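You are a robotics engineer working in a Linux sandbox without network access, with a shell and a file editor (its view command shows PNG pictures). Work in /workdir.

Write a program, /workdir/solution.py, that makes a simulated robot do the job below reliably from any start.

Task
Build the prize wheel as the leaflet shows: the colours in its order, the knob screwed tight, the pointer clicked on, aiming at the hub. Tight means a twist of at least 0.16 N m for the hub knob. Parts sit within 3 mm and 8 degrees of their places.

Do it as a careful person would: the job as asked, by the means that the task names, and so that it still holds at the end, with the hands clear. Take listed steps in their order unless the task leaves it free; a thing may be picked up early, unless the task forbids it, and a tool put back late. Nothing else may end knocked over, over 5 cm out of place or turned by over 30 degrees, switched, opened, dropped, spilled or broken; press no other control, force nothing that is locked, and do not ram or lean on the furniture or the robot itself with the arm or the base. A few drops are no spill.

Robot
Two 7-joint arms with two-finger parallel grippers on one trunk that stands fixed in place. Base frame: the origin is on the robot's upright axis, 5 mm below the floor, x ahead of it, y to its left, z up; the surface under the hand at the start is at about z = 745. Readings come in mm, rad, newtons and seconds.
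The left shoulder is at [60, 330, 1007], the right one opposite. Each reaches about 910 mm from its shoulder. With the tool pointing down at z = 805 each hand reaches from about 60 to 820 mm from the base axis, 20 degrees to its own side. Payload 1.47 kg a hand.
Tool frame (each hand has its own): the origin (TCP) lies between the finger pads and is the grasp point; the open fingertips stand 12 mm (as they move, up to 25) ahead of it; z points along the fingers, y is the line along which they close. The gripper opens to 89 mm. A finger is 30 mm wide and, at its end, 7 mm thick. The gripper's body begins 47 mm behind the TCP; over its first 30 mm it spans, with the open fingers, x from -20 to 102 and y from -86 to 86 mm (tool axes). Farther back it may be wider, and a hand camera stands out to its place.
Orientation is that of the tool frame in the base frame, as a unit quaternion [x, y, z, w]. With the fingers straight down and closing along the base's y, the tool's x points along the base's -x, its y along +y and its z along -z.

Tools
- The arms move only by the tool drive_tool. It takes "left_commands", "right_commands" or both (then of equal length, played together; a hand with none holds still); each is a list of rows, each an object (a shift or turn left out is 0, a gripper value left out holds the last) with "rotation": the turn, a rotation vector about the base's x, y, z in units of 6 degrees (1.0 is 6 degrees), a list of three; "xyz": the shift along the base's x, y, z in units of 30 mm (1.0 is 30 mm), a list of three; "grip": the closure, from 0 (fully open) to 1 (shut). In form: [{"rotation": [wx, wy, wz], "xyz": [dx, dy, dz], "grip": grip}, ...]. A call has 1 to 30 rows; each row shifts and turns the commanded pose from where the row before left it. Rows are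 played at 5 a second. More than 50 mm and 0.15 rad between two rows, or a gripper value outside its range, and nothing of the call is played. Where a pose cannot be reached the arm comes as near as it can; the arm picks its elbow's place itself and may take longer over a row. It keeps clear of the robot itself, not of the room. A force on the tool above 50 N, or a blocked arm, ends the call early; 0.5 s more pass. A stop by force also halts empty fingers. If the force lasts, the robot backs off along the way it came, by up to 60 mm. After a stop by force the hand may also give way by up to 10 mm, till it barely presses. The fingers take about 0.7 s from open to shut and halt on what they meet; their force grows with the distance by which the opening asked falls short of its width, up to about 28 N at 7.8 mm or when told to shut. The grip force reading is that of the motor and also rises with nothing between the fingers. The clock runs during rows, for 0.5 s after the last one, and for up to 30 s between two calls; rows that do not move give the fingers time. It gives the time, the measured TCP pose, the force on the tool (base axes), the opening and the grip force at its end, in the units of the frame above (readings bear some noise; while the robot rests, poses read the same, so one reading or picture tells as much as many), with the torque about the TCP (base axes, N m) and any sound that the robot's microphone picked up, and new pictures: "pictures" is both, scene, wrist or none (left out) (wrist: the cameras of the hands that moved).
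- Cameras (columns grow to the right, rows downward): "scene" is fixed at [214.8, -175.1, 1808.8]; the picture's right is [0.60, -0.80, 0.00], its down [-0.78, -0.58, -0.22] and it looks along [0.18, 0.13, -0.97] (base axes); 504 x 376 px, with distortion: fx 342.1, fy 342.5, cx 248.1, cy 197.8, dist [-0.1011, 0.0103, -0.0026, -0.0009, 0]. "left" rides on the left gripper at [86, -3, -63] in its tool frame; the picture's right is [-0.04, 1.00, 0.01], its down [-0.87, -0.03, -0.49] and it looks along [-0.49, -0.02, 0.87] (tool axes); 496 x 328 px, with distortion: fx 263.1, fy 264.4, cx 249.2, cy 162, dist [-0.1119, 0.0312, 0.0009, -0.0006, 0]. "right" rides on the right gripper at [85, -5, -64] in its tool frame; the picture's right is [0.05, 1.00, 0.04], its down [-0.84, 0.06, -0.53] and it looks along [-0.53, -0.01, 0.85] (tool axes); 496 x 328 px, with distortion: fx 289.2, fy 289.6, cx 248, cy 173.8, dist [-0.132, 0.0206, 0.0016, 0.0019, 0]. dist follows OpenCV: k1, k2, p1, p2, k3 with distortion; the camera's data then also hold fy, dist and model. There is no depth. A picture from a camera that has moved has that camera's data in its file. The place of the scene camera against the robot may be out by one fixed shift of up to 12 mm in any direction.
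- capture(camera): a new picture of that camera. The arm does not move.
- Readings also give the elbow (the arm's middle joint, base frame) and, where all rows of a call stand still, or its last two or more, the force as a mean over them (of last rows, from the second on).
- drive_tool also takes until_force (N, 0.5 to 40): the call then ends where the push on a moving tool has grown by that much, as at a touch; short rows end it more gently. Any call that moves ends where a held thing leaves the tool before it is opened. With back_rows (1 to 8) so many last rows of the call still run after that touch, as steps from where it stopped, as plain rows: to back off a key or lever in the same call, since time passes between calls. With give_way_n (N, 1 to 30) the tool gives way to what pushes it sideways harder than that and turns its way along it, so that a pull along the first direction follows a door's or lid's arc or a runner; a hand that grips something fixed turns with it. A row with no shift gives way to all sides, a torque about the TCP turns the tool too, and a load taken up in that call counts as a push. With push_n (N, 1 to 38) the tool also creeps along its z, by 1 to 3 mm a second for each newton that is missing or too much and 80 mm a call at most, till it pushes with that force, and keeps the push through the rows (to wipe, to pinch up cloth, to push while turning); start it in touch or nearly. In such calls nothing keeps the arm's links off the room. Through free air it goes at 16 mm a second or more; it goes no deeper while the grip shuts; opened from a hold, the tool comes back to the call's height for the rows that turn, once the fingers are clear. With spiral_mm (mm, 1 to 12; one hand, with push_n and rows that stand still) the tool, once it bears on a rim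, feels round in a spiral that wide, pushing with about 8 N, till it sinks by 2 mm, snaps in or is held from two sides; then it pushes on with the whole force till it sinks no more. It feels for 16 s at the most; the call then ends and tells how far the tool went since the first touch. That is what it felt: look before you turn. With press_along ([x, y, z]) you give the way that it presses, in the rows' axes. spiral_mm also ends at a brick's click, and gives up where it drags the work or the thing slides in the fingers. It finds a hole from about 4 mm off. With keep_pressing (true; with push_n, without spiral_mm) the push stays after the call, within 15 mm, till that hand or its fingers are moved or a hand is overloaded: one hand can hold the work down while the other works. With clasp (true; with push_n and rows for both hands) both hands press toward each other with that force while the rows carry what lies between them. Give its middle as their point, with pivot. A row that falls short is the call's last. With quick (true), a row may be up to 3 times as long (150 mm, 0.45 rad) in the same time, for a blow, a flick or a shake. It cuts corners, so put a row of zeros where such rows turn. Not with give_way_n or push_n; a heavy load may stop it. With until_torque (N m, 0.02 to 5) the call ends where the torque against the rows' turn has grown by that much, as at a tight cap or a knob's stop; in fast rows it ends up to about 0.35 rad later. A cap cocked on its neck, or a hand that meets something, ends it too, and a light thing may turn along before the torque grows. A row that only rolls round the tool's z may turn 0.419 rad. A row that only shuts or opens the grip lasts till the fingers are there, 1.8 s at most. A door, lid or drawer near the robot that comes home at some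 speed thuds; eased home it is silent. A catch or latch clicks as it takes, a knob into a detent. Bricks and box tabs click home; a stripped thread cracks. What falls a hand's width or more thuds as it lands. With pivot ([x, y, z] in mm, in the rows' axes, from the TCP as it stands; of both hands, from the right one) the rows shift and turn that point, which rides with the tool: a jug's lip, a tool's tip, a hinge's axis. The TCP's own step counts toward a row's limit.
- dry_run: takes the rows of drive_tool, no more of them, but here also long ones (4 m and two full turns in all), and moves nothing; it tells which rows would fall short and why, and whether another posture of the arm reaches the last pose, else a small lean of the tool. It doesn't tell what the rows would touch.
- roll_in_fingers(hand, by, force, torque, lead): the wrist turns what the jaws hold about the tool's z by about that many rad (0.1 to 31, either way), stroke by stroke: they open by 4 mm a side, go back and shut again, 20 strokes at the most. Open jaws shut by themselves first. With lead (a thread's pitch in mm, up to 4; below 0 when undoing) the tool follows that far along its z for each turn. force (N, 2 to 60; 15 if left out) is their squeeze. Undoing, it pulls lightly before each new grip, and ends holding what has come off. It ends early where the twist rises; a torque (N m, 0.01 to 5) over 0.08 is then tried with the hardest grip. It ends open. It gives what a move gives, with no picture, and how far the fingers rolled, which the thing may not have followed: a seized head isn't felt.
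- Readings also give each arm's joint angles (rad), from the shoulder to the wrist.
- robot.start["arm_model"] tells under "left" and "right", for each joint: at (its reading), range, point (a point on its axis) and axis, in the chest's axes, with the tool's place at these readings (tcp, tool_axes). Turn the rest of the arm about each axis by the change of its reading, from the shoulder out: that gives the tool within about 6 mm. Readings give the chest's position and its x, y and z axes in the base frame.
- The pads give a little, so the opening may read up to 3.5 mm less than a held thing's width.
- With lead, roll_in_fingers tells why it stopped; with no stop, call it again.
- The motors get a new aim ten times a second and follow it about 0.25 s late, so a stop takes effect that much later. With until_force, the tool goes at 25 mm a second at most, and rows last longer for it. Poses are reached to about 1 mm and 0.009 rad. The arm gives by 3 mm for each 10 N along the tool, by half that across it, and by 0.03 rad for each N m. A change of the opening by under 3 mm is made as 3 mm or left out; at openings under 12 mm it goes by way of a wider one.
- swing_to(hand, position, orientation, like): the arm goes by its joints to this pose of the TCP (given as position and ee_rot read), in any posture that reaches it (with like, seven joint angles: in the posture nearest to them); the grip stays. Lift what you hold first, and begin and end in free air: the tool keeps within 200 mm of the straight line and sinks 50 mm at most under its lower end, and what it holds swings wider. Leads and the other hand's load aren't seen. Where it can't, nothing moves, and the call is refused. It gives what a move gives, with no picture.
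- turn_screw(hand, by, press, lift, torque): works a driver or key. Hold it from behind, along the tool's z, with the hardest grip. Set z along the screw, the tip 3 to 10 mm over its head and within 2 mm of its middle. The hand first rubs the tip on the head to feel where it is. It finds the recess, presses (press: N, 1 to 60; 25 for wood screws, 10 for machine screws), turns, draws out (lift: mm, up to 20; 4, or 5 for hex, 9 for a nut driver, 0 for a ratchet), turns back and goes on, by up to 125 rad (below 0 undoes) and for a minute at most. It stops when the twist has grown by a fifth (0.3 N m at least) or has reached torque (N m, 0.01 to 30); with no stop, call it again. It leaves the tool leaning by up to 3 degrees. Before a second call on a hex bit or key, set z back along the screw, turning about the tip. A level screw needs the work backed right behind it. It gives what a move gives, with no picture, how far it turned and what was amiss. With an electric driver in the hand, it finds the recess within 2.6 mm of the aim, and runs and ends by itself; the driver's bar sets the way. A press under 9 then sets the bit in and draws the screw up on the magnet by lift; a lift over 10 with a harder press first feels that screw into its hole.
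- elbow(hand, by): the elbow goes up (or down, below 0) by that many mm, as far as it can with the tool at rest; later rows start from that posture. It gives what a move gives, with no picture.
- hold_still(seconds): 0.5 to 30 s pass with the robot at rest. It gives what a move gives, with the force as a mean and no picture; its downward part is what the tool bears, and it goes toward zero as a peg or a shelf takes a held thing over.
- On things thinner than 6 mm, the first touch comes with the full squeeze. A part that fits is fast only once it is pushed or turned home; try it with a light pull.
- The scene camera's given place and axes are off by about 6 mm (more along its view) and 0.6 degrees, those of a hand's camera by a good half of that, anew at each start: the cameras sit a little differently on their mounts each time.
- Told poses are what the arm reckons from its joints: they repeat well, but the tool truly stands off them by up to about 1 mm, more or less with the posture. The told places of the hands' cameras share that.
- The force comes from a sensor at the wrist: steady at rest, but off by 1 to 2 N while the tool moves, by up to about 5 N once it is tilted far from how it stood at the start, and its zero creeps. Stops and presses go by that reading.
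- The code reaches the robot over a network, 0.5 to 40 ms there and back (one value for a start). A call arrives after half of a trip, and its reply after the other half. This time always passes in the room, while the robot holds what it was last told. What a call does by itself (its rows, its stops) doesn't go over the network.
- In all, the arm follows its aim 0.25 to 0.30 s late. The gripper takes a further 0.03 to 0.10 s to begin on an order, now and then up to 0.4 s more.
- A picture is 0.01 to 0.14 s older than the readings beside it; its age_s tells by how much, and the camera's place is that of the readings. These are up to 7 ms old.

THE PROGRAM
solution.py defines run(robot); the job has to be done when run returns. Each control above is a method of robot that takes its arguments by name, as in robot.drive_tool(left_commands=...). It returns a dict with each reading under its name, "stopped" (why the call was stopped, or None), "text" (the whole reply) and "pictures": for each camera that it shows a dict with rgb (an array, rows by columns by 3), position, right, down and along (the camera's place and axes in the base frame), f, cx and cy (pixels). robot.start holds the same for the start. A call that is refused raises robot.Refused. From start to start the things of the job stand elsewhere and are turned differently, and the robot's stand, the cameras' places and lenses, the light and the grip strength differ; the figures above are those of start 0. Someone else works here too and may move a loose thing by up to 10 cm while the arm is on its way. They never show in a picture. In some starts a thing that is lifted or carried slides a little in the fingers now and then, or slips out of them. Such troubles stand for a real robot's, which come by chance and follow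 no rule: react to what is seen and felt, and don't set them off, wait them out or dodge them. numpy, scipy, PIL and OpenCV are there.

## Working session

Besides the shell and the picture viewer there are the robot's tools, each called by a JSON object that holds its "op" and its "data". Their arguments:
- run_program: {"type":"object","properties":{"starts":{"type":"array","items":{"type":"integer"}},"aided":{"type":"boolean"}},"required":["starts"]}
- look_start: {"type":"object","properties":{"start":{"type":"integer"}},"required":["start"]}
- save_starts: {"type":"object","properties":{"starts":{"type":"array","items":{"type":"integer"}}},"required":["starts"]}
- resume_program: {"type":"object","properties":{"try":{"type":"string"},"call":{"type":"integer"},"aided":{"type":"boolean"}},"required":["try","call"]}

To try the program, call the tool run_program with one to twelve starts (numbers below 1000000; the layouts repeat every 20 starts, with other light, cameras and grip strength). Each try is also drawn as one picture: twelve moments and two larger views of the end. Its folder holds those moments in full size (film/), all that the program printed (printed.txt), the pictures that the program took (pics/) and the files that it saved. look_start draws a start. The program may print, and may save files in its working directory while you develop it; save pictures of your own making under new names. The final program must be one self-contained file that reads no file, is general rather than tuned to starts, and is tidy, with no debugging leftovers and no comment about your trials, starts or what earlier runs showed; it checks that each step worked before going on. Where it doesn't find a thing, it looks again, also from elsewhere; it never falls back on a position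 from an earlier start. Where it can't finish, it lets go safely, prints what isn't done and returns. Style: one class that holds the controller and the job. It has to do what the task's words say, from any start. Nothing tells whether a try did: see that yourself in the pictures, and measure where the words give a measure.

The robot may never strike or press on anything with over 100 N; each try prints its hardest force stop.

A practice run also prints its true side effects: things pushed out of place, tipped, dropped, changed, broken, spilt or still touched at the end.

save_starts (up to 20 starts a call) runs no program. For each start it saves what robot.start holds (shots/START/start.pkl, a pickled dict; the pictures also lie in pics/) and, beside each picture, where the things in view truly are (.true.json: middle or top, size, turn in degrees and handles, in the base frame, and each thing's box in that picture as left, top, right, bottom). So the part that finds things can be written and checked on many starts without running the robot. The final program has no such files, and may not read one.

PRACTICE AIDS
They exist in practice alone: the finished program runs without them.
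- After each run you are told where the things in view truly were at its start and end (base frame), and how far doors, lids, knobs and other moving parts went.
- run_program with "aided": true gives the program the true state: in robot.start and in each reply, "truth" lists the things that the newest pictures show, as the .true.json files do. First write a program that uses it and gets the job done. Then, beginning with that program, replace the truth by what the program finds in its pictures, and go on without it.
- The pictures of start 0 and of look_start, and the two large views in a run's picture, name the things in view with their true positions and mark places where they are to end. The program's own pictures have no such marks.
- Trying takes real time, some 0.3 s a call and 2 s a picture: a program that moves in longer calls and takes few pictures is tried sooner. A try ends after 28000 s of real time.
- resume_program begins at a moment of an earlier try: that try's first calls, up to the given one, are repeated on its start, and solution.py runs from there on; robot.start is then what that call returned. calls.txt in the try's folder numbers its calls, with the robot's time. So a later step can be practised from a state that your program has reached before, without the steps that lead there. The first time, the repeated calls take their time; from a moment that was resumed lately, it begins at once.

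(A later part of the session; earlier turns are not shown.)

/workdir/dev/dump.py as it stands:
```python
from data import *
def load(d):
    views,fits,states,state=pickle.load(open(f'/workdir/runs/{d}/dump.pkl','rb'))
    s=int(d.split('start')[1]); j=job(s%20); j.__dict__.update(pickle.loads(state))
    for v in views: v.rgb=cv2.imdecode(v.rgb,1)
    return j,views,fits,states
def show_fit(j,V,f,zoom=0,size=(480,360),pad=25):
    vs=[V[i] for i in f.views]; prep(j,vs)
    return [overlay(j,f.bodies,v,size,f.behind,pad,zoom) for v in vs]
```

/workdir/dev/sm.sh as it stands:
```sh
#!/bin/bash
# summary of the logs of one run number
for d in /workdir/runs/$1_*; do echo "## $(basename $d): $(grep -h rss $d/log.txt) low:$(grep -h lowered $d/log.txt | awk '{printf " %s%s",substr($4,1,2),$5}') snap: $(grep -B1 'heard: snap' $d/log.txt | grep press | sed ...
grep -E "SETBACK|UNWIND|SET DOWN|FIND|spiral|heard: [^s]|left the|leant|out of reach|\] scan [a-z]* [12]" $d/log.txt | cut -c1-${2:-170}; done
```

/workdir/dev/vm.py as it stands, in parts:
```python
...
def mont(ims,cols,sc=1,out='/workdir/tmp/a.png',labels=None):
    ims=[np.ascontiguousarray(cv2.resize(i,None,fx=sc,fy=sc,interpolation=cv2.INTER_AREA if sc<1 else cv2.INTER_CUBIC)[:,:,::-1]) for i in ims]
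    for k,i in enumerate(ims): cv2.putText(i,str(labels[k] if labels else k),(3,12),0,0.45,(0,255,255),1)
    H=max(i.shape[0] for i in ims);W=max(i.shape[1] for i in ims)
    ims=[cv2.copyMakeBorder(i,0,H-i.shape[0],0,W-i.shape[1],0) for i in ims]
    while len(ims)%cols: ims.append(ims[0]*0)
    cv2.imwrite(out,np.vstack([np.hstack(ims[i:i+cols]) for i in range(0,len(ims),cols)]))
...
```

View /workdir/tmp/a.png

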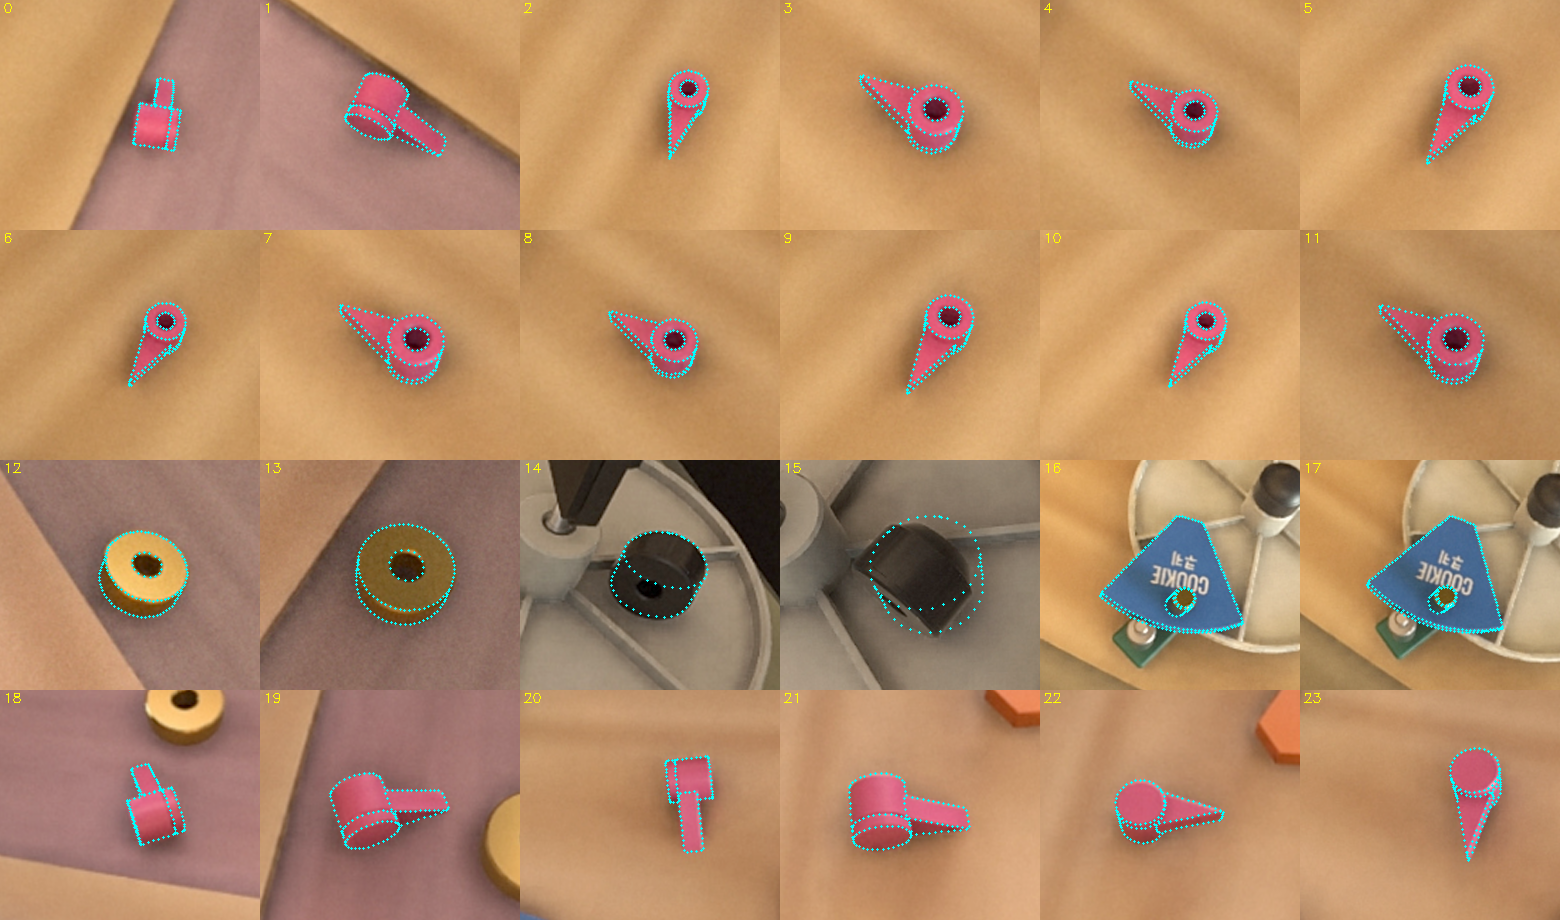

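{"op": "run_program", "data": {"starts": [5,17,4,9,11,12,18,13], "aided": true}}

```text
start 5: the program ran to its end; ended at 802 s after 393 calls; force stops 0; side effects: none; picture: runs/020_start5/film.png
truly, at the start (base frame, mm): wheel stand middle [462.0, 47.0, 791.0], turned -100.0 degrees; bearing ring middle [705.0, 223.0, 750.0], turned -133.0 degrees; wheel disc middle [400.0, 274.0, 770.0], turned -94.0 degrees; purple prize wedge middle [301.0, -97.0, 767.0], turned -132.0 degrees; red prize wedge middle [517.0, -122.0, 767.0], turned 178.0 degrees; blue prize wedge middle [303.0, -271.0, 767.0], turned -57.0 degrees; orange prize wedge middle [555.0, -323.0, 766.0], turned 169.0 degrees; green prize wedge middle [422.0, -302.0, 767.0], turned 38.0 degrees; yellow prize wedge middle [421.0, -172.0, 767.0], turned -38.0 degrees; hub knob middle [565.0, 337.0, 765.0], turned 67.0 degrees; wheel pointer middle [632.0, 238.0, 750.0], turned 100.0 degrees; wheel parts board middle [445.0, 37.0, 749.0], turned -97.0 degrees; wheel leaflet middle [767.0, -44.0, 870.0], turned -85.0 degrees
truly, at the end (base frame, mm): wheel stand middle [463.0, 47.0, 791.0], turned -101.0 degrees; wheel disc middle [437.0, 52.0, 800.0], turned -102.0 degrees; purple prize wedge middle [488.0, 42.0, 802.0], turned -102.0 degrees; red prize wedge middle [453.0, 4.0, 802.0], turned -162.0 degrees; blue prize wedge middle [402.0, 13.0, 802.0], turned 138.0 degrees; orange prize wedge middle [386.0, 63.0, 802.0], turned 78.0 degrees; green prize wedge middle [421.0, 102.0, 802.0], turned 18.0 degrees; yellow prize wedge middle [471.0, 91.0, 802.0], turned -42.0 degrees; hub knob middle [437.0, 52.0, 827.0], turned -27.0 degrees; wheel pointer middle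 [535.0, 33.0, 809.0], turned -101.0 degrees
the wheel is built: purple, red, blue, orange, green, yellow

start 17: the program ran to its end; ended at 964 s after 487 calls; force stops 0; side effects: none; picture: runs/020_start17/film.png
truly, at the start (base frame, mm): wheel stand middle [403.0, 7.0, 783.0], turned -66.0 degrees; bearing ring middle [524.0, 212.0, 754.0], turned 126.0 degrees; wheel disc middle [340.0, 268.0, 763.0], turned -51.0 degrees; red prize wedge middle [669.0, -238.0, 751.0], turned 176.0 degrees; purple prize wedge middle [458.0, -173.0, 761.0], turned -94.0 degrees; blue prize wedge middle [363.0, -219.0, 761.0], turned -81.0 degrees; orange prize wedge middle [624.0, -364.0, 751.0], turned 119.0 degrees; green prize wedge middle [507.0, -331.0, 761.0], turned 55.0 degrees; yellow prize wedge middle [326.0, -305.0, 761.0], turned -152.0 degrees; hub knob middle [553.0, 345.0, 758.0], turned -154.0 degrees; wheel pointer middle [607.0, 149.0, 744.0], turned 98.0 degrees; wheel parts board middle [447.0, 6.0, 743.0], turned -86.0 degrees; wheel leaflet middle [748.0, 58.0, 867.0], turned -83.0 degrees
truly, at the end (base frame, mm): wheel stand middle [403.0, 7.0, 783.0], turned -66.0 degrees; wheel disc middle [380.0, -4.0, 792.0], turned -66.0 degrees; red prize wedge middle [425.0, 16.0, 794.0], turned -66.0 degrees; purple prize wedge middle [420.0, -33.0, 794.0], turned -126.0 degrees; blue prize wedge middle [374.0, -53.0, 794.0], turned 174.0 degrees; orange prize wedge middle [334.0, -25.0, 794.0], turned 114.0 degrees; green prize wedge middle [339.0, 25.0, 794.0], turned 55.0 degrees; yellow prize wedge middle [385.0, 46.0, 794.0], turned -5.0 degrees; hub knob middle [380.0, -4.0, 818.0], turned 88.0 degrees; wheel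 pointer middle [468.0, 36.0, 800.0], turned -66.0 degrees; green staff t-shirt middle [659.0, 608.0, 779.0], its own corners (two of the hem, then the upper outer ends) [[733.0, 506.0, 740.0], [539.0, 614.0, 740.0], [546.0, 597.0, 757.0], [712.0, 614.0, 739.0]], the middle of its top edge [582.0, 657.0, 749.0], 14% lying open
the fingers met something beside the pointer
the fingers met something beside the pointer
the fingers met something beside the pointer
the fingers met something beside the pointer
the fingers met something beside the pointer
the wheel is built: red, purple, blue, orange, green, yellow

start 4: the program ran to its end; ended at 700 s after 367 calls; force stops 0; side effects: none; picture: runs/020_start4/film.png
truly, at the start (base frame, mm): wheel stand middle [549.0, 132.0, 790.0], turned -102.0 degrees; bearing ring middle [583.0, 295.0, 761.0], turned -128.0 degrees; wheel disc middle [385.0, 405.0, 770.0], turned -68.0 degrees; blue prize wedge middle [650.0, -174.0, 768.0], turned -61.0 degrees; purple prize wedge middle [749.0, -137.0, 758.0], turned 100.0 degrees; yellow prize wedge middle [417.0, -245.0, 768.0], turned -15.0 degrees; orange prize wedge middle [615.0, -74.0, 768.0], turned -167.0 degrees; green prize wedge middle [532.0, -192.0, 768.0], turned 142.0 degrees; red prize wedge middle [448.0, -68.0, 768.0], turned 4.0 degrees; hub knob middle [607.0, 368.0, 766.0], turned 102.0 degrees; wheel pointer middle [641.0, 220.0, 764.0], turned 144.0 degrees; wheel parts board middle [508.0, 113.0, 750.0], turned -82.0 degrees; wheel leaflet middle [790.0, 227.0, 873.0], turned -88.0 degrees
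truly, at the end (base frame, mm): wheel stand middle [550.0, 132.0, 790.0], turned -102.0 degrees; wheel disc middle [525.0, 137.0, 799.0], turned -42.0 degrees; blue prize wedge middle [574.0, 128.0, 801.0], turned -102.0 degrees; purple prize wedge middle [541.0, 91.0, 801.0], turned -162.0 degrees; yellow prize wedge middle [492.0, 101.0, 801.0], turned 138.0 degrees; orange prize wedge middle [476.0, 148.0, 801.0], turned 78.0 degrees; green prize wedge middle [510.0, 185.0, 801.0], turned 18.0 degrees; red prize wedge middle [558.0, 175.0, 801.0], turned -42.0 degrees; hub knob middle [525.0, 137.0, 825.0], turned 121.0 degrees; wheel pointer middle [620.0, 119.0, 807.0], turned -121.0 degrees; wheel parts board middle [508.0, 113.0, 750.0], turned -82.0 degrees
the wheel is built: blue, purple, yellow, orange, green, red

start 9: the program ran to its end; ended at 801 s after 404 calls; force stops 0; side effects: none; picture: runs/020_start9/film.png
truly, at the start (base frame, mm): wheel stand middle [557.0, 79.0, 787.0], turned -72.0 degrees; bearing ring middle [613.0, 457.0, 749.0], turned 136.0 degrees; wheel disc middle [398.0, 295.0, 764.0], turned 27.0 degrees; red prize wedge middle [770.0, -177.0, 755.0], turned 28.0 degrees; yellow prize wedge middle [539.0, -220.0, 762.0], turned -46.0 degrees; purple prize wedge middle [666.0, -217.0, 762.0], turned -59.0 degrees; orange prize wedge middle [564.0, -52.0, 762.0], turned 163.0 degrees; green prize wedge middle [456.0, -282.0, 762.0], turned -156.0 degrees; blue prize wedge middle [384.0, -123.0, 758.0], turned -63.0 degrees; hub knob middle [602.0, 343.0, 759.0], turned -175.0 degrees; wheel pointer middle [600.0, 238.0, 757.0], turned -138.0 degrees; wheel parts board middle [519.0, 80.0,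 742.0], turned -79.0 degrees
truly, at the end (base frame, mm): wheel stand middle [558.0, 80.0, 787.0], turned -72.0 degrees; wheel disc middle [531.0, 71.0, 796.0], turned 48.0 degrees; red prize wedge middle [584.0, 88.0, 798.0], turned -72.0 degrees; yellow prize wedge middle [572.0, 34.0, 798.0], turned -132.0 degrees; purple prize wedge middle [519.0, 17.0, 798.0], turned 167.0 degrees; orange prize wedge middle [478.0, 54.0, 798.0], turned 107.0 degrees; green prize wedge middle [489.0, 108.0, 798.0], turned 48.0 degrees; blue prize wedge middle [542.0, 126.0, 798.0], turned -12.0 degrees; hub knob middle [531.0, 71.0, 825.0], turned -167.0 degrees; wheel pointer middle [632.0, 104.0, 806.0], turned -72.0 degrees; green staff t-shirt middle [659.0, 702.0, 778.0], its own corners (two of the hem, then the upper outer ends) [[744.0, 609.0, 739.0], [539.0, 694.0, 739.0], [548.0, 678.0, 757.0], [711.0, 714.0, 739.0]], the middle of its top edge [577.0, 742.0, 749.0], 14% lying open
the wheel is built: red, yellow, purple, orange, green, blue

start 11: the program ran to its end; ended at 780 s after 388 calls; force stops 0; side effects: none; picture: runs/020_start11/film.png
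truly, at the start (base frame, mm): wheel stand middle [586.0, 68.0, 786.0], turned -90.0 degrees; bearing ring middle [785.0, 281.0, 746.0], turned -91.0 degrees; wheel disc middle [514.0, 366.0, 765.0], turned 24.0 degrees; purple prize wedge middle [651.0, -101.0, 762.0], turned 40.0 degrees; red prize wedge middle [485.0, -225.0, 762.0], turned -63.0 degrees; yellow prize wedge middle [406.0, -201.0, 762.0], turned -34.0 degrees; orange prize wedge middle [589.0, -315.0, 753.0], turned -127.0 degrees; green prize wedge middle [534.0, -117.0, 762.0], turned 123.0 degrees; blue prize wedge middle [437.0, -95.0, 762.0], turned -109.0 degrees; hub knob middle [701.0, 358.0, 760.0], turned 63.0 degrees; wheel pointer middle [633.0, 188.0, 758.0], turned -44.0 degrees; wheel parts board middle [570.0, 78.0, 745.0], turned -102.0 degrees
truly, at the end (base frame, mm): wheel stand middle [586.0, 68.0, 786.0], turned -90.0 degrees; wheel disc middle [559.0, 68.0, 794.0], turned -28.0 degrees; purple prize wedge middle [611.0, 70.0, 797.0], turned -89.0 degrees; red prize wedge middle [586.0, 24.0, 797.0], turned -148.0 degrees; yellow prize wedge middle [539.0, 177.0, 786.0], turned -77.0 degrees; green prize wedge middle [534.0, -117.0, 762.0], turned 123.0 degrees; blue prize wedge middle [437.0, -95.0, 762.0], turned -109.0 degrees; hub knob middle [559.0, 68.0, 822.0], turned -164.0 degrees; wheel pointer middle [633.0, 188.0, 758.0], turned -44.0 degrees
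the left hand was held up (stopped in row 4 (left hand): the held thing left the tool; the commanded pose is now the measured one)
the disc no longer lies in the fingers as it did
the disc no longer lies in the fingers as it did
the yellow did not sink into its pocket
the right hand did not arrive (out of reach)
the right hand did not arrive (out of reach)
the right hand did not arrive (out of reach)
the right hand did not arrive (out of reach)
the right hand did not arrive (out of reach)
the right hand did not arrive (out of reach); not fitted: orange, yellow, green, blue, pointer

start 12: the program ran to its end; ended at 690 s after 377 calls; force stops 0; side effects: none; picture: runs/020_start12/film.png
truly, at the start (base frame, mm): wheel stand middle [483.0, 58.0, 781.0], turned -3.0 degrees; bearing ring middle [659.0, 445.0, 740.0], turned -27.0 degrees; wheel disc middle [430.0, 310.0, 760.0], turned 60.0 degrees; red prize wedge middle [344.0, -70.0, 757.0], turned -103.0 degrees; yellow prize wedge middle [373.0, -281.0, 757.0], turned -86.0 degrees; purple prize wedge middle [570.0, -264.0, 757.0], turned -100.0 degrees; orange prize wedge middle [486.0, -105.0, 757.0], turned 175.0 degrees; green prize wedge middle [474.0, -238.0, 757.0], turned -85.0 degrees; blue prize wedge middle [574.0, -102.0, 757.0], turned -118.0 degrees; hub knob middle [646.0, 335.0, 749.0], turned 58.0 degrees; wheel pointer middle [569.0, 243.0, 752.0], turned -107.0 degrees; wheel parts board middle [484.0, 62.0, 738.0], turned -91.0 degrees; wheel leaflet middle [817.0, 78.0, 863.0], turned -72.0 degrees
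truly, at the end (base frame, mm): wheel stand middle [483.0, 58.0, 781.0], turned -3.0 degrees; wheel disc middle [481.0, 30.0, 790.0], turned 56.0 degrees; red prize wedge middle [485.0, 83.0, 792.0], turned -4.0 degrees; yellow prize wedge middle [529.0, 54.0, 792.0], turned -63.0 degrees; purple prize wedge middle [525.0, 1.0, 792.0], turned -124.0 degrees; orange prize wedge middle [478.0, -23.0, 792.0], turned 176.0 degrees; green prize wedge middle [433.0, 7.0, 792.0], turned 116.0 degrees; blue prize wedge middle [437.0, 61.0, 792.0], turned 56.0 degrees; hub knob middle [482.0, 30.0, 818.0], turned 91.0 degrees; wheel pointer middle [488.0, 133.0, 799.0], turned -3.0 degrees
the wheel is built: red, yellow, purple, orange, green, blue

start 18: the program ran to its end; ended at 701 s after 361 calls; force stops 0; side effects: none; picture: runs/020_start18/film.png
truly, at the start (base frame, mm): wheel stand middle [502.0, 93.0, 786.0], turned -98.0 degrees; bearing ring middle [583.0, 416.0, 753.0], turned 9.0 degrees; wheel disc middle [394.0, 311.0, 766.0], turned -139.0 degrees; purple prize wedge middle [353.0, -227.0, 763.0], turned 6.0 degrees; red prize wedge middle [650.0, -223.0, 754.0], turned 179.0 degrees; blue prize wedge middle [460.0, -323.0, 754.0], turned 3.0 degrees; orange prize wedge middle [502.0, -83.0, 763.0], turned 168.0 degrees; green prize wedge middle [288.0, -102.0, 759.0], turned 94.0 degrees; yellow prize wedge middle [535.0, -201.0, 763.0], turned -139.0 degrees; hub knob middle [648.0, 311.0, 751.0], turned 54.0 degrees; wheel pointer middle [573.0, 222.0, 759.0], turned -179.0 degrees; wheel parts board middle [461.0, 72.0, 745.0], turned -91.0 degrees; wheel leaflet middle [756.0, 62.0, 871.0], turned -93.0 degrees
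truly, at the end (base frame, mm): wheel stand middle [502.0, 93.0, 786.0], turned -98.0 degrees; wheel disc middle [476.0, 97.0, 795.0], turned -160.0 degrees; purple prize wedge middle [527.0, 89.0, 797.0], turned -100.0 degrees; red prize wedge middle [494.0, 49.0, 797.0], turned -160.0 degrees; blue prize wedge middle [443.0, 59.0, 797.0], turned 140.0 degrees; orange prize wedge middle [425.0, 107.0, 797.0], turned 80.0 degrees; green prize wedge middle [459.0, 146.0, 797.0], turned 19.0 degrees; yellow prize wedge middle [509.0, 137.0, 797.0], turned -40.0 degrees; hub knob middle [476.0, 97.0, 822.0], turned 139.0 degrees; wheel pointer middle [574.0, 83.0, 804.0], turned -99.0 degrees
the wheel is built: purple, red, blue, orange, green, yellow

start 13: the program ran to its end; ended at 753 s after 415 calls; force stops 0; side effects: none; picture: runs/020_start13/film.png
truly, at the start (base frame, mm): wheel stand middle [526.0, 9.0, 786.0], turned -106.0 degrees; bearing ring middle [671.0, 345.0, 754.0], turned -79.0 degrees; wheel disc middle [469.0, 300.0, 764.0], turned -160.0 degrees; purple prize wedge middle [602.0, -183.0, 762.0], turned 138.0 degrees; yellow prize wedge middle [298.0, -250.0, 758.0], turned 176.0 degrees; blue prize wedge middle [318.0, -80.0, 757.0], turned -143.0 degrees; orange prize wedge middle [635.0, -321.0, 757.0], turned 1.0 degrees; green prize wedge middle [484.0, -174.0, 762.0], turned -82.0 degrees; red prize wedge middle [449.0, -272.0, 762.0], turned -85.0 degrees; hub knob middle [735.0, 277.0, 749.0], turned 21.0 degrees; wheel pointer middle [663.0, 190.0, 757.0], turned 60.0 degrees; wheel parts board middle [511.0, 33.0, 743.0], turned -99.0 degrees; wheel leaflet middle [817.0, -54.0, 863.0], turned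 -98.0 degrees
truly, at the end (base frame, mm): wheel stand middle [527.0, 9.0, 786.0], turned -106.0 degrees; wheel disc middle [500.0, 16.0, 795.0], turned -166.0 degrees; purple prize wedge middle [552.0, 2.0, 798.0], turned -105.0 degrees; yellow prize wedge middle [513.0, -36.0, 798.0], turned -166.0 degrees; blue prize wedge middle [461.0, -22.0, 798.0], turned 134.0 degrees; orange prize wedge middle [448.0, 31.0, 798.0], turned 74.0 degrees; green prize wedge middle [487.0, 69.0, 798.0], turned 13.0 degrees; red prize wedge middle [539.0, 55.0, 798.0], turned -46.0 degrees; hub knob middle [500.0, 17.0, 824.0], turned 83.0 degrees; wheel pointer middle [601.0, -13.0, 805.0], turned -106.0 degrees
the right hand was held up (stopped in row 4 (right hand): the held thing left the tool; the commanded pose is now the measured one)
the wheel is built: purple, yellow, blue, orange, green, red
```

```bash
cd /workdir; dev/sm.sh 020 150; sed -n '/install pointer/,$p' runs/020_start4/log.txt | grep -v "until_force': 8" | cut -c1-250
```

```text
## 020_start11: [388 780] rss 227 cpu 45 low: ri0.4 di0.3 kn10.2 pu0.3 re0.4 ye4.1 snap:   [-90.0, -29.0] [-90.0, -29.0]
[72 133]     drive_tool left {} [756.4, 255.5, 874.3] F [-0.6, -1.0, 0.3] M 0.02 w 0.0 ['stopped in row 4 (left hand): the held thing left the tool; t
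[72 134] SETBACK NoneType: None
[76 143] FIND WHEEL left
[121 208] SETBACK NoneType: None
[124 216] FIND WHEEL left
[131 225] SET DOWN left [610.9 314.8 749.2]
[152 262] SETBACK NoneType: None
[155 270] FIND WHEEL left
[162 279] SET DOWN left [610.9 314.8 749.2]
[311 640] SETBACK NoneType: None
[314 649] FIND WHEEL right
[317 652] SET DOWN right [604.7 297.3 750.3]
[318 652]     drive_tool right {} [544.6, 168.3, 961.1] F [0.7, 0.4, 0.1] M 0.01 w 11.6 ['right hand out of reach, approached as far as the arm can: r
[321 660] UNWIND right [0.799, 1.127, -0.01, 0.312, 0.014, 1.691, -0.452] [0.251, -0.503, -0.473, 2.307, -0.229, 1.3, -1.497]
[322 660]     drive_tool right {} [565.7, 168.8, 906.7] F [0.6, 0.0, 0.1] M 0.01 w 11.6 ['right hand out of reach, approached as far as the arm can: r
[323 665]     drive_tool right {'until_force': 8} [565.5, 169.6, 904.7] F [0.6, 0.1, -0.1] M 0.01 w 11.6 ['right hand out of reach, approached as far 
[324 666]     drive_tool right {} [565.4, 171.0, 902.5] F [0.4, -0.2, 0.1] M 0.01 w 11.6 ['right hand out of reach, approached as far as the arm can: 
[324 666] SETBACK NoneType: None
[325 666]     drive_tool right {'until_force': 15} [563.9, 169.4, 917.6] F [0.4, 0.1, 0.1] M 0.01 w 11.6 ['right hand out of reach, approached as far 
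[327 672] FIND WHEEL right
[330 675] SET DOWN right [605.  296.7 750.3]
[331 675]     drive_tool right {} [591.7, 112.0, 968.2] F [0.6, 0.1, 0.3] M 0.01 w 11.6 ['right hand out of reach, approached as far as the arm can: r
[333 681] UNWIND right [0.691, 1.044, 0.005, 0.443, -0.002, 1.649, 1.745] [0.251, -0.506, -0.475, 2.309, -0.23, 1.3, -1.504]
[334 681]     drive_tool right {} [566.5, 167.5, 906.3] F [0.5, -0.3, 0.1] M 0.01 w 11.6 ['right hand out of reach, approached as far as the arm can: 
[335 685]     drive_tool right {'until_force': 8} [566.4, 168.4, 904.3] F [0.4, 0.1, 0.0] M 0.01 w 11.6 ['right hand out of reach, approached as far a
[336 686]     drive_tool right {} [566.3, 169.4, 903.5] F [0.5, -0.1, 0.1] M 0.01 w 11.6 ['right hand out of reach, approached as far as the arm can: 
[336 687] SETBACK NoneType: None
[337 687]     drive_tool right {'until_force': 15} [565.2, 168.1, 917.2] F [0.4, 0.1, 0.0] M 0.01 w 11.6 ['right hand out of reach, approached as far 
[339 693] FIND WHEEL right
[342 696] SET DOWN right [604.9 296.8 750.3]
[343 696]     drive_tool right {} [591.8, 111.3, 968.5] F [0.4, 0.0, 0.5] M 0.01 w 11.6 ['right hand out of reach, approached as far as the arm can: r
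[345 702] UNWIND right [0.693, 1.07, -0.017, 0.394, 0.023, 1.676, 1.74] [0.222, -0.501, -0.447, 2.311, -0.216, 1.299, -1.513]
[346 702]     drive_tool right {} [566.3, 168.4, 907.1] F [0.5, -0.2, 0.3] M 0.0 w 11.6 ['right hand out of reach, approached as far as the arm can: r
[347 706]     drive_tool right {'until_force': 8} [566.4, 170.0, 904.2] F [0.8, 0.5, -0.2] M 0.03 w 11.6 ['right hand out of reach, approached as far 
[348 707]     drive_tool right {} [566.8, 172.2, 902.2] F [0.4, -0.8, 1.2] M 0.01 w 11.6 ['right hand out of reach, approached as far as the arm can: 
[348 708] SETBACK NoneType: None
[349 708]     drive_tool right {'until_force': 15} [565.6, 170.8, 912.0] F [0.4, 0.0, 0.1] M 0.02 w 11.6 ['right hand out of reach, approached as far 
[351 714] FIND WHEEL right
[354 716] SET DOWN right [605.1 296.7 750.2]
[355 716]     drive_tool right {} [592.3, 112.0, 968.1] F [0.2, 0.1, 0.4] M 0.01 w 11.6 ['right hand out of reach, approached as far as the arm can: r
[357 723] UNWIND right [0.693, 1.061, -0.009, 0.412, 0.012, 1.663, 1.742] [0.255, -0.504, -0.475, 2.309, -0.234, 1.299, -1.499]
[358 723]     drive_tool right {} [566.1, 167.9, 905.7] F [0.1, -0.1, 0.2] M 0.01 w 11.6 ['right hand out of reach, approached as far as the arm can: 
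[359 727]     drive_tool right {'until_force': 8} [566.1, 168.8, 904.5] F [0.3, -0.2, 0.6] M 0.01 w 11.6 ['right hand out of reach, approached as far 
[360 728]     drive_tool right {} [565.6, 169.8, 902.8] F [0.2, -0.1, 0.6] M 0.01 w 11.6 ['right hand out of reach, approached as far as the arm can: 
[360 728] SETBACK NoneType: None
[361 728]     drive_tool right {'until_force': 15} [564.3, 169.2, 911.9] F [0.1, 0.2, 0.4] M 0.01 w 11.6 ['right hand out of reach, approached as far 
[363 734] FIND WHEEL right
[366 737] SET DOWN right [605.1 296.9 750.2]
[367 737]     drive_tool right {} [593.0, 110.7, 969.5] F [-0.2, 0.2, 0.3] M 0.02 w 11.6 ['right hand out of reach, approached as far as the arm can: 
[369 743] UNWIND right [0.695, 1.084, -0.037, 0.367, 0.04, 1.686, 1.731] [0.265, -0.504, -0.483, 2.307, -0.232, 1.3, -1.501]
[370 743]     drive_tool right {} [566.1, 167.7, 906.4] F [0.0, 0.0, 0.1] M 0.02 w 11.6 ['right hand out of reach, approached as far as the arm can: r
[371 747]     drive_tool right {'until_force': 8} [565.9, 168.5, 904.0] F [0.3, 0.0, 0.3] M 0.02 w 11.6 ['right hand out of reach, approached as far a
[372 748]     drive_tool right {} [565.5, 170.6, 903.1] F [0.2, -0.1, 0.5] M 0.02 w 11.6 ['right hand out of reach, approached as far as the arm can: 
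[372 749] SETBACK NoneType: None
[373 749]     drive_tool right {'until_force': 15} [563.6, 168.6, 912.5] F [-0.1, 0.0, 0.5] M 0.01 w 11.6 ['right hand out of reach, approached as far
[375 754] FIND WHEEL right
[378 758] SET DOWN right [605.2 296.8 750.2]
[379 758]     drive_tool right {} [592.5, 110.5, 969.5] F [-0.3, 0.0, 0.2] M 0.02 w 11.6 ['right hand out of reach, approached as far as the arm can: 
[381 764] UNWIND right [0.693, 1.082, -0.023, 0.368, 0.026, 1.688, 1.733] [0.234, -0.499, -0.461, 2.313, -0.223, 1.293, -1.511]
[382 764]     drive_tool right {} [567.0, 166.9, 905.3] F [0.3, -0.2, 0.2] M 0.01 w 11.6 ['right hand out of reach, approached as far as the arm can: 
[383 768]     drive_tool right {'until_force': 8} [567.4, 169.1, 903.9] F [0.1, 0.1, 0.3] M 0.02 w 11.6 ['right hand out of reach, approached as far a
[384 769]     drive_tool right {} [566.7, 169.9, 901.6] F [0.3, 0.0, 0.2] M 0.01 w 11.6 ['right hand out of reach, approached as far as the arm can: r
## 020_start12: [377 690] rss 226 cpu 51 low: ri1.3 di0.2 kn6.5 re0.6 ye0.9 pu0.3 or0.0 gr0.1 bl-0.2 po2.1 snap: -5.3, 2.7, 15.3]  [-3.0, 57.0] [-3.0, 57.0]
## 020_start13: [415 753] rss 227 cpu 48 low: ri1.5 di0.4 kn6.6 pu0.3 ye-0.1 bl-0.2 or0.3 gr0.2 re0.2 po11.2 po1.6 snap: -5.8, 3.1, 29.7]  [-106.0, -166.0] [-106.0, -166.0]
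[257 518]     drive_tool right {} [629.3, -285.3, 892.7] F [-0.3, -0.3, 0.4] M -0.02 w 0.0 ['stopped in row 4 (right hand): the held thing left the to
[257 520] SETBACK NoneType: None
[261 528] FIND WHEEL left
[390 722]     drive_tool left {'push_n': 6, 'spiral_mm': 3, 'press_along': [-0.0, -0.0, -1.0]} [613.6, -15.8, 827.0] F [-0.5, 0.0, 1.0] M 0.01 w 18.5 
## 020_start17: [487 964] rss 228 cpu 74 low: ri1.0 di0.1 kn9.1 re0.2 pu0.8 bl0.2 or-0.0 gr0.5 ye-0.1 po1.6 snap: -3.9, 3.0, 13.4]  [-66.0, -65.0] [-66.0, -66.0]
[335 670] SETBACK NoneType: None
[339 679] FIND WHEEL left
[355 710] SETBACK NoneType: None
[359 719] FIND WHEEL left
[373 749] SETBACK NoneType: None
[377 758] FIND WHEEL left
[392 788] SETBACK NoneType: None
[396 797] FIND WHEEL left
[410 826] SETBACK NoneType: None
[414 835] FIND WHEEL left
[437 886] SET DOWN right [371.4 166.7 747.7]
## 020_start18: [361 701] rss 227 cpu 45 low: ri0.7 di0.5 kn8.9 pu-0.5 re-0.1 bl0.0 or0.1 gr0.1 ye-0.3 po9.9 po0.7 snap: -6.4, 3.0, 21.4]  [-98.0, -159.0] [-98.0, -159.0]
[342 676]     drive_tool left {'push_n': 6, 'spiral_mm': 3, 'press_along': [-0.0, -0.0, -1.0]} [584.0, 81.3, 824.0] F [-0.1, -1.0, 2.2] M -0.02 w 17.7
## 020_start4: [367 700] rss 228 cpu 48 low: ri1.1 di0.2 kn7.5 bl0.2 pu0.2 ye-0.2 or0.2 gr1.4 re0.4 po9.7 po0.6 snap: -3.0, 1.6, 23.9]  [-102.0, -41.0] [-102.0, -42.0]
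[346 673]     drive_tool left {'push_n': 6, 'spiral_mm': 3, 'press_along': [-0.0, -0.0, -1.0]} [626.7, 115.9, 828.6] F [0.5, 0.3, 0.5] M -0.02 w 16.5 
## 020_start5: [393 802] rss 224 cpu 56 low: ri1.1 di0.1 kn8.3 pu0.2 re0.2 bl-0.3 or0.3 gr-0.3 ye2.6 po10.0 po0.1 snap: -4.9, 2.5, 25.9]  [-100.0, -101.0] [-101.0, -101.0]
[333 702] SET DOWN right [435.8 242.8 755.1]
[372 773]     drive_tool left {'push_n': 6, 'spiral_mm': 3, 'press_along': [-0.0, -0.0, -1.0]} [545.9, 31.7, 828.2] F [0.3, 0.5, 1.1] M 0.0 w 17.7 ['t
## 020_start9: [404 801] rss 228 cpu 72 low: ri1.2 di-0.1 kn8.1 re0.2 ye0.6 pu0.0 or0.3 gr-0.1 bl2.6 po1.7 snap: -6.8, 0.7, 27.6]  [-72.0, 48.0] [-72.0, 48.0]
[353 709]     drive_tool left {} [536.2, 422.7, 1032.0] F [1.3, -1.2, -0.1] M -0.07 w 88.8 ['left hand out of reach, approached as far as the arm can:
[355 720] UNWIND left [-0.429, 0.763, 0.195, 0.826, -2.936, -1.656, 1.299] [-2.473, 0.679, 2.375, 2.302, -0.461, 1.384, -1.283]
[321 626] == install pointer
[328 640] loose pointer f38 0.77 tilt 0 [ 1.   1.1 -0.4  0.9  0. ]
[328 640] take pointer lean 8 yaw 55 w 16.8
[334 658]     drive_tool left {'until_force': 4} [638.0, 214.9, 783.5] F [0.5, 0.0, 0.3] M -0.02 w 30.8 []
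[338 666] held pointer f39 d [-0.9  0.1 -0.1  0.   0.1 -3.1] | pointer 0.50 n51 [-0.6 -2.8 -0.6 18.1 -1.2] | stand 0.84 n128 [ 1.1  0.1  0.8 -0.   0. ] | disc 0.81 n265 [ 2.   0.1 -0.5  0.1  0.4]
[343 671] held pointer f40 d [-0.1 -0.   0.  -0.  -0.1 -0.7] | pointer 0.56 n52 [-0.5 -1.9 -0.  19.  -1.6] | stand 0.81 n103 [1.1 0.1 1.  0.2 0. ] | disc 0.78 n100 [ 1.8  0.3 -0.6 -0.   0.4]
[345 672]     drive_tool left {'until_force': 5} [627.3, 115.8, 837.6] F [0.3, 0.2, 0.0] M -0.02 w 16.5 ['stopped in row 4 (left hand): FORCE th']
[345 673] lowered pointer 9.7
[346 673]     drive_tool left {'push_n': 6, 'spiral_mm': 3, 'press_along': [-0.0, -0.0, -1.0]} [626.7, 115.9, 828.6] F [0.5, 0.3, 0.5] M -0.02 w 16.5 ['the left tool went since the first touch: [-1.0, 0.2, -9.1]', 'stopped in row 3 (left hand): it sa
[347 676]     drive_tool left {'until_force': 5} [626.7, 115.9, 828.5] F [-1.0, 0.9, 3.4] M -0.02 w 16.5 []
[347 677] lowered pointer 0.6
[352 682] press [629.1, 115.6, 844.7] [0.6, 0.1, 0.1]
[353 683] press [629.2, 115.6, 841.7] [0.6, 0.1, 0.6]
[354 684] press [629.3, 115.6, 841.5] [-1.6, 1.2, 4.9]
[355 685] press [629.3, 115.6, 841.4] [-4.1, 2.3, 9.5]
[356 685] press [629.3, 115.6, 841.3] [-4.3, 2.5, 13.4]
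[357 686] press [629.2, 115.6, 841.3] [-3.5, 2.4, 15.4]
[358 687] press [629.5, 115.6, 841.0] [-5.1, 2.0, 19.5]
[359 688] press [630.1, 115.4, 840.6] [-4.8, 2.1, 22.4]
[360 689] press [630.5, 115.0, 839.8] [-3.0, 1.6, 23.9]
[361 689]     drive_tool left {} [629.9, 115.0, 839.0] F [-3.9, 2.5, 27.7] M -0.03 w 0.0 ['heard: snap']
[361 689] press [629.9, 115.0, 839.0] [-3.9, 2.5, 27.7]
[366 695] seat pointer f41 d [  0.5  -0.9   0.5  -0.9  -0.9 -17.6] | pointer 0.69 n215 [0.8 0.7 0.7 1.6 1.3] | stand 0.76 n122 [ 0.6 -0.5  1.1 -0.   0. ] | disc 0.81 n1709 [ 1.4  0.8 -0.4  0.2  0.4]
[366 695] seat pointer f42 d [-0.1  0.2  0.4  2.  -0.3 -1.8] | pointer 0.57 n216 [-0.2 -1.9  1.  16.6  2. ] | stand 0.72 n127 [ 0.7 -0.1  1.2 -0.3  0. ] | disc 0.80 n1706 [ 1.5  0.8 -0.3  0.2  0.4]
[367 700] rss 228 cpu 48
```

```bash
cd /workdir && sed -n '/install disc/,/install knob/p' runs/020_start11/log.txt | grep -v "until_force': 8" | cut -c1-200; sed -n '/install yellow/,/SET DOWN/p' runs/020_start11/log.txt | grep -v "until_force': 8" | cut -c1-250; grep -h unwind runs/020_start11/log.txt;  grep -h -A1 UNWIND runs/020_start11/calls.txt | head -3; sed -n '318,322p' runs/020_start11/calls.txt | cut -c1-400; ./py - <<'EOF'
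from dump import *
ims=[]
j,V,F,S=load('020_start4')
for k in (38,39,40): ims+=show_fit(j,V,F[k],0,(380,280),30)
j,V,F,S=load('020_start11')
for k,f in enumerate(F):
    if f.name=='disc' and f.tag=='held': ims+=show_fit(j,V,f,0,(380,280),0)
mont(ims,4)
EOF
```

```text
[108 188] == install disc
[113 195] loose disc f9 0.92 tilt 0 [ 0.4  0.  -0.3  0.3  0. ]
[113 195] take disc lean 0 yaw 159 w 31.2
[117 201]     drive_tool left {'until_force': 4} [514.8, 366.1, 787.0] F [-0.2, -0.9, 0.2] M 0.0 w 44.8 []
[121 208] held disc f10 d [ 0.6 -0.6  1.1 -0.2  0.4  0.4] | disc 0.44 n318 [-0.   0.1  4.3  0.3  0.7] | stand 0.00 n0 [-0.3  0.6 -0.2  0.5  0. ]
[121 208] SETBACK NoneType: None
[123 209]     drive_tool right {'until_force': 15} [389.9, -439.5, 1089.6] F [0.4, 0.0, 0.0] M 0.01 w 88.8 []
[124 212]     drive_tool left {'until_force': 15} [559.8, 67.9, 954.2] F [-0.2, -0.9, -1.6] M 0.0 w 30.4 []
[124 216] FIND WHEEL left
[127 218] seat disc f11 d [ 0.7  0.9  0.  -0.   0.   0.2] | stand 0.29 n444 [ -22.  -133.4   -0.1    6.     0. ]
[129 222] seat disc f12 d [ 0.2  0.2  0.  -0.   0.   2.5] | stand 0.31 n552 [125.8  53.3  -0.1 -12.1   0. ]
[131 225] seat disc f13 d [-0.1 -0.7  0.  -0.  -0.   0.3] | stand 0.28 n978 [-48.6 115.3  -0.2 -23.4   0. ]
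[131 225] SET DOWN left [610.9 314.8 749.2]
[137 238]     drive_tool left {'until_force': 4} [611.9, 314.4, 792.1] F [-0.2, -1.0, -1.1] M 0.0 w 30.4 ['stopped in row 5 (left hand): FORCE th']
[144 249] loose disc f14 0.93 tilt 0 [-0.1 -0.1 -0.2 -0.4  0. ]
[144 249] take disc lean 0 yaw 60 w 31.2
[148 255]     drive_tool left {'until_force': 4} [611.7, 314.7, 786.8] F [-0.2, -0.7, 0.1] M 0.01 w 44.8 []
[152 262] held disc f15 d [1.5 0.2 1.4 0.2 0.7 0.2] | disc 0.44 n333 [-0.7 -0.2  4.3 -0.4  0.5] | stand 0.00 n0 [-0.3  0.6 -0.2  0.5  0. ]
[152 262] SETBACK NoneType: None
[154 263]     drive_tool right {'until_force': 15} [389.7, -439.9, 1089.1] F [0.2, 0.3, -0.4] M 0.01 w 88.8 []
[155 266]     drive_tool left {'until_force': 15} [558.7, 68.6, 954.2] F [-0.1, -0.9, -1.8] M -0.01 w 31.6 []
[155 270] FIND WHEEL left
[158 272] seat disc f16 d [-0.2 -2.2 -0.   0.  -0.   2.4] | stand 0.30 n428 [-93.2  55.4  -0.2 -10.4   0. ]
[160 276] seat disc f17 d [ 0.6 -1.2  0.   0.  -0.   1.5] | stand 0.25 n689 [ 57.9 -20.   -0.2  30.2   0. ]
[162 279] seat disc f18 d [ 1.6 -1.4  0.  -0.   0.   1.8] | stand 0.22 n1073 [ 37.9 -98.9  -0.1  24.2   0. ]
[162 279] SET DOWN left [610.9 314.8 749.2]
[165 288]     drive_tool left {'until_force': 4} [611.5, 313.7, 798.0] F [0.3, -0.8, -1.0] M 0.01 w 31.6 ['stopped in row 4 (left hand): FORCE th']
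[171 296] loose disc f19 0.93 tilt 0 [-0.5  0.4 -0.3  0.4  0. ]
[171 296] take disc lean 0 yaw 134 w 31.2
[176 304]     drive_tool left {'until_force': 4} [611.8, 313.5, 787.7] F [-0.2, -0.7, 0.1] M 0.0 w 44.8 []
[180 311] held disc f20 d [-0.5 -0.2 -0.  -0.3 -0.1  0.1] | disc 0.87 n320 [ 0.2  0.3 -0.5  0.4  0.4] | stand 0.00 n0 [-0.3  0.6 -0.2  0.5  0. ]
[188 318] held disc f21 d [-0.1 -0.  -0.3  0.   0.  -0. ] | disc 0.87 n318 [-0.   0.4 -0.2 -0.2  0.2] | stand 0.73 n43 [-0.4  0.6 -0.3  0.8  0. ]
[189 318]     drive_tool left {'until_force': 5} [558.9, 67.7, 817.1] F [-0.4, -0.5, 2.0] M -0.01 w 30.4 []
[189 321] lowered disc 0.3
[195 327] seat disc f22 d [ 0.1 -0.1 -0.   0.2  0.   0.1] | disc 0.93 n808 [ 0.3  0.2  0.2 -0.4  0.2] | stand 0.78 n256 [-0.6 -0.1  0.1  0.7  0. ]
[195 327] == install knob
[291 607] == install yellow
[297 617] loose yellow f35 0.76 tilt 0 [ 0.9 -0.1  1.5 -0.5  0. ]
[297 617] take yellow lean 0 yaw -199 w 11.8
[301 624]     drive_tool right {'until_force': 4} [418.9, -183.4, 786.4] F [0.4, 0.0, 0.2] M 0.01 w 25.6 []
[306 636] held yellow f36 d [ 1.5 -0.3  0.2  0.1  0.3 -2.2] | wedge 0.48 n136 [-1.3 -0.1  4.8 -1.5 -4.5] | stand 0.00 n0 [0.4 0.9 1.  0.4 0. ] | disc 0.80 n368 [0.4 0.9 1.5 0.4 0.2]
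[309 638] held yellow f37 d [ 0.1  0.2 -0.  -0.   1.  -1. ] | wedge 0.47 n137 [-0.9  0.5  4.2  0.2 -3.3] | stand 0.36 n3 [-0.4  1.2  0.9  0.4  0. ] | disc 0.79 n291 [0.3 0.6 1.7 0.4 0.2]
[311 639]     drive_tool right {'until_force': 4} [524.2, 5.7, 824.8] F [0.4, -0.1, 0.0] M 0.01 w 11.6 ['stopped in row 5 (right hand): FORCE t']
[311 640] lowered yellow 4.1
[311 640] SETBACK NoneType: None
[312 640]     drive_tool right {'until_force': 15} [524.7, 6.0, 894.8] F [0.4, -0.1, -0.2] M 0.0 w 11.6 []
[314 646]     drive_tool left {'until_force': 15} [389.8, 439.4, 1089.3] F [-0.1, -0.7, 0.5] M -0.01 w 88.8 []
[314 649] FIND WHEEL right
[317 652] seat yellow f38 d [ 0.1  0.3  0.  -0.  -0.   0.8] | stand 0.45 n7 [-1.2  5.1  1.   1.2  0. ] | disc 0.66 n543 [ 0.3  0.8  1.8 -0.5  0.2]
[317 652] seat yellow f39 d [ 0.2  0.3  0.  -0.  -0.   0.7] | stand 0.43 n8 [0.  3.3 1.  2.4 0. ] | disc 0.67 n553 [ 0.4  0.6  1.9 -0.6  0.2]
[317 652] SET DOWN right [604.7 297.3 750.3]
[5 11] unwind left [0.571, -0.613, -0.702, 2.286, -0.389, 1.367, -1.353] [-2.471, 0.668, 2.377, 2.283, -0.447, 1.396, -1.295]
[6 16] unwind right [0.353, -0.536, -0.548, 2.302, -0.278, 1.316, -1.456] [-2.522, 0.646, 2.403, 2.29, -0.421, 1.377, -1.321]
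318 655.4 s drive_tool
319 656.1 s drive_tool
320 660.5 s drive_tool
321 664.9 s drive_tool
322 665.7 s drive_tool
```

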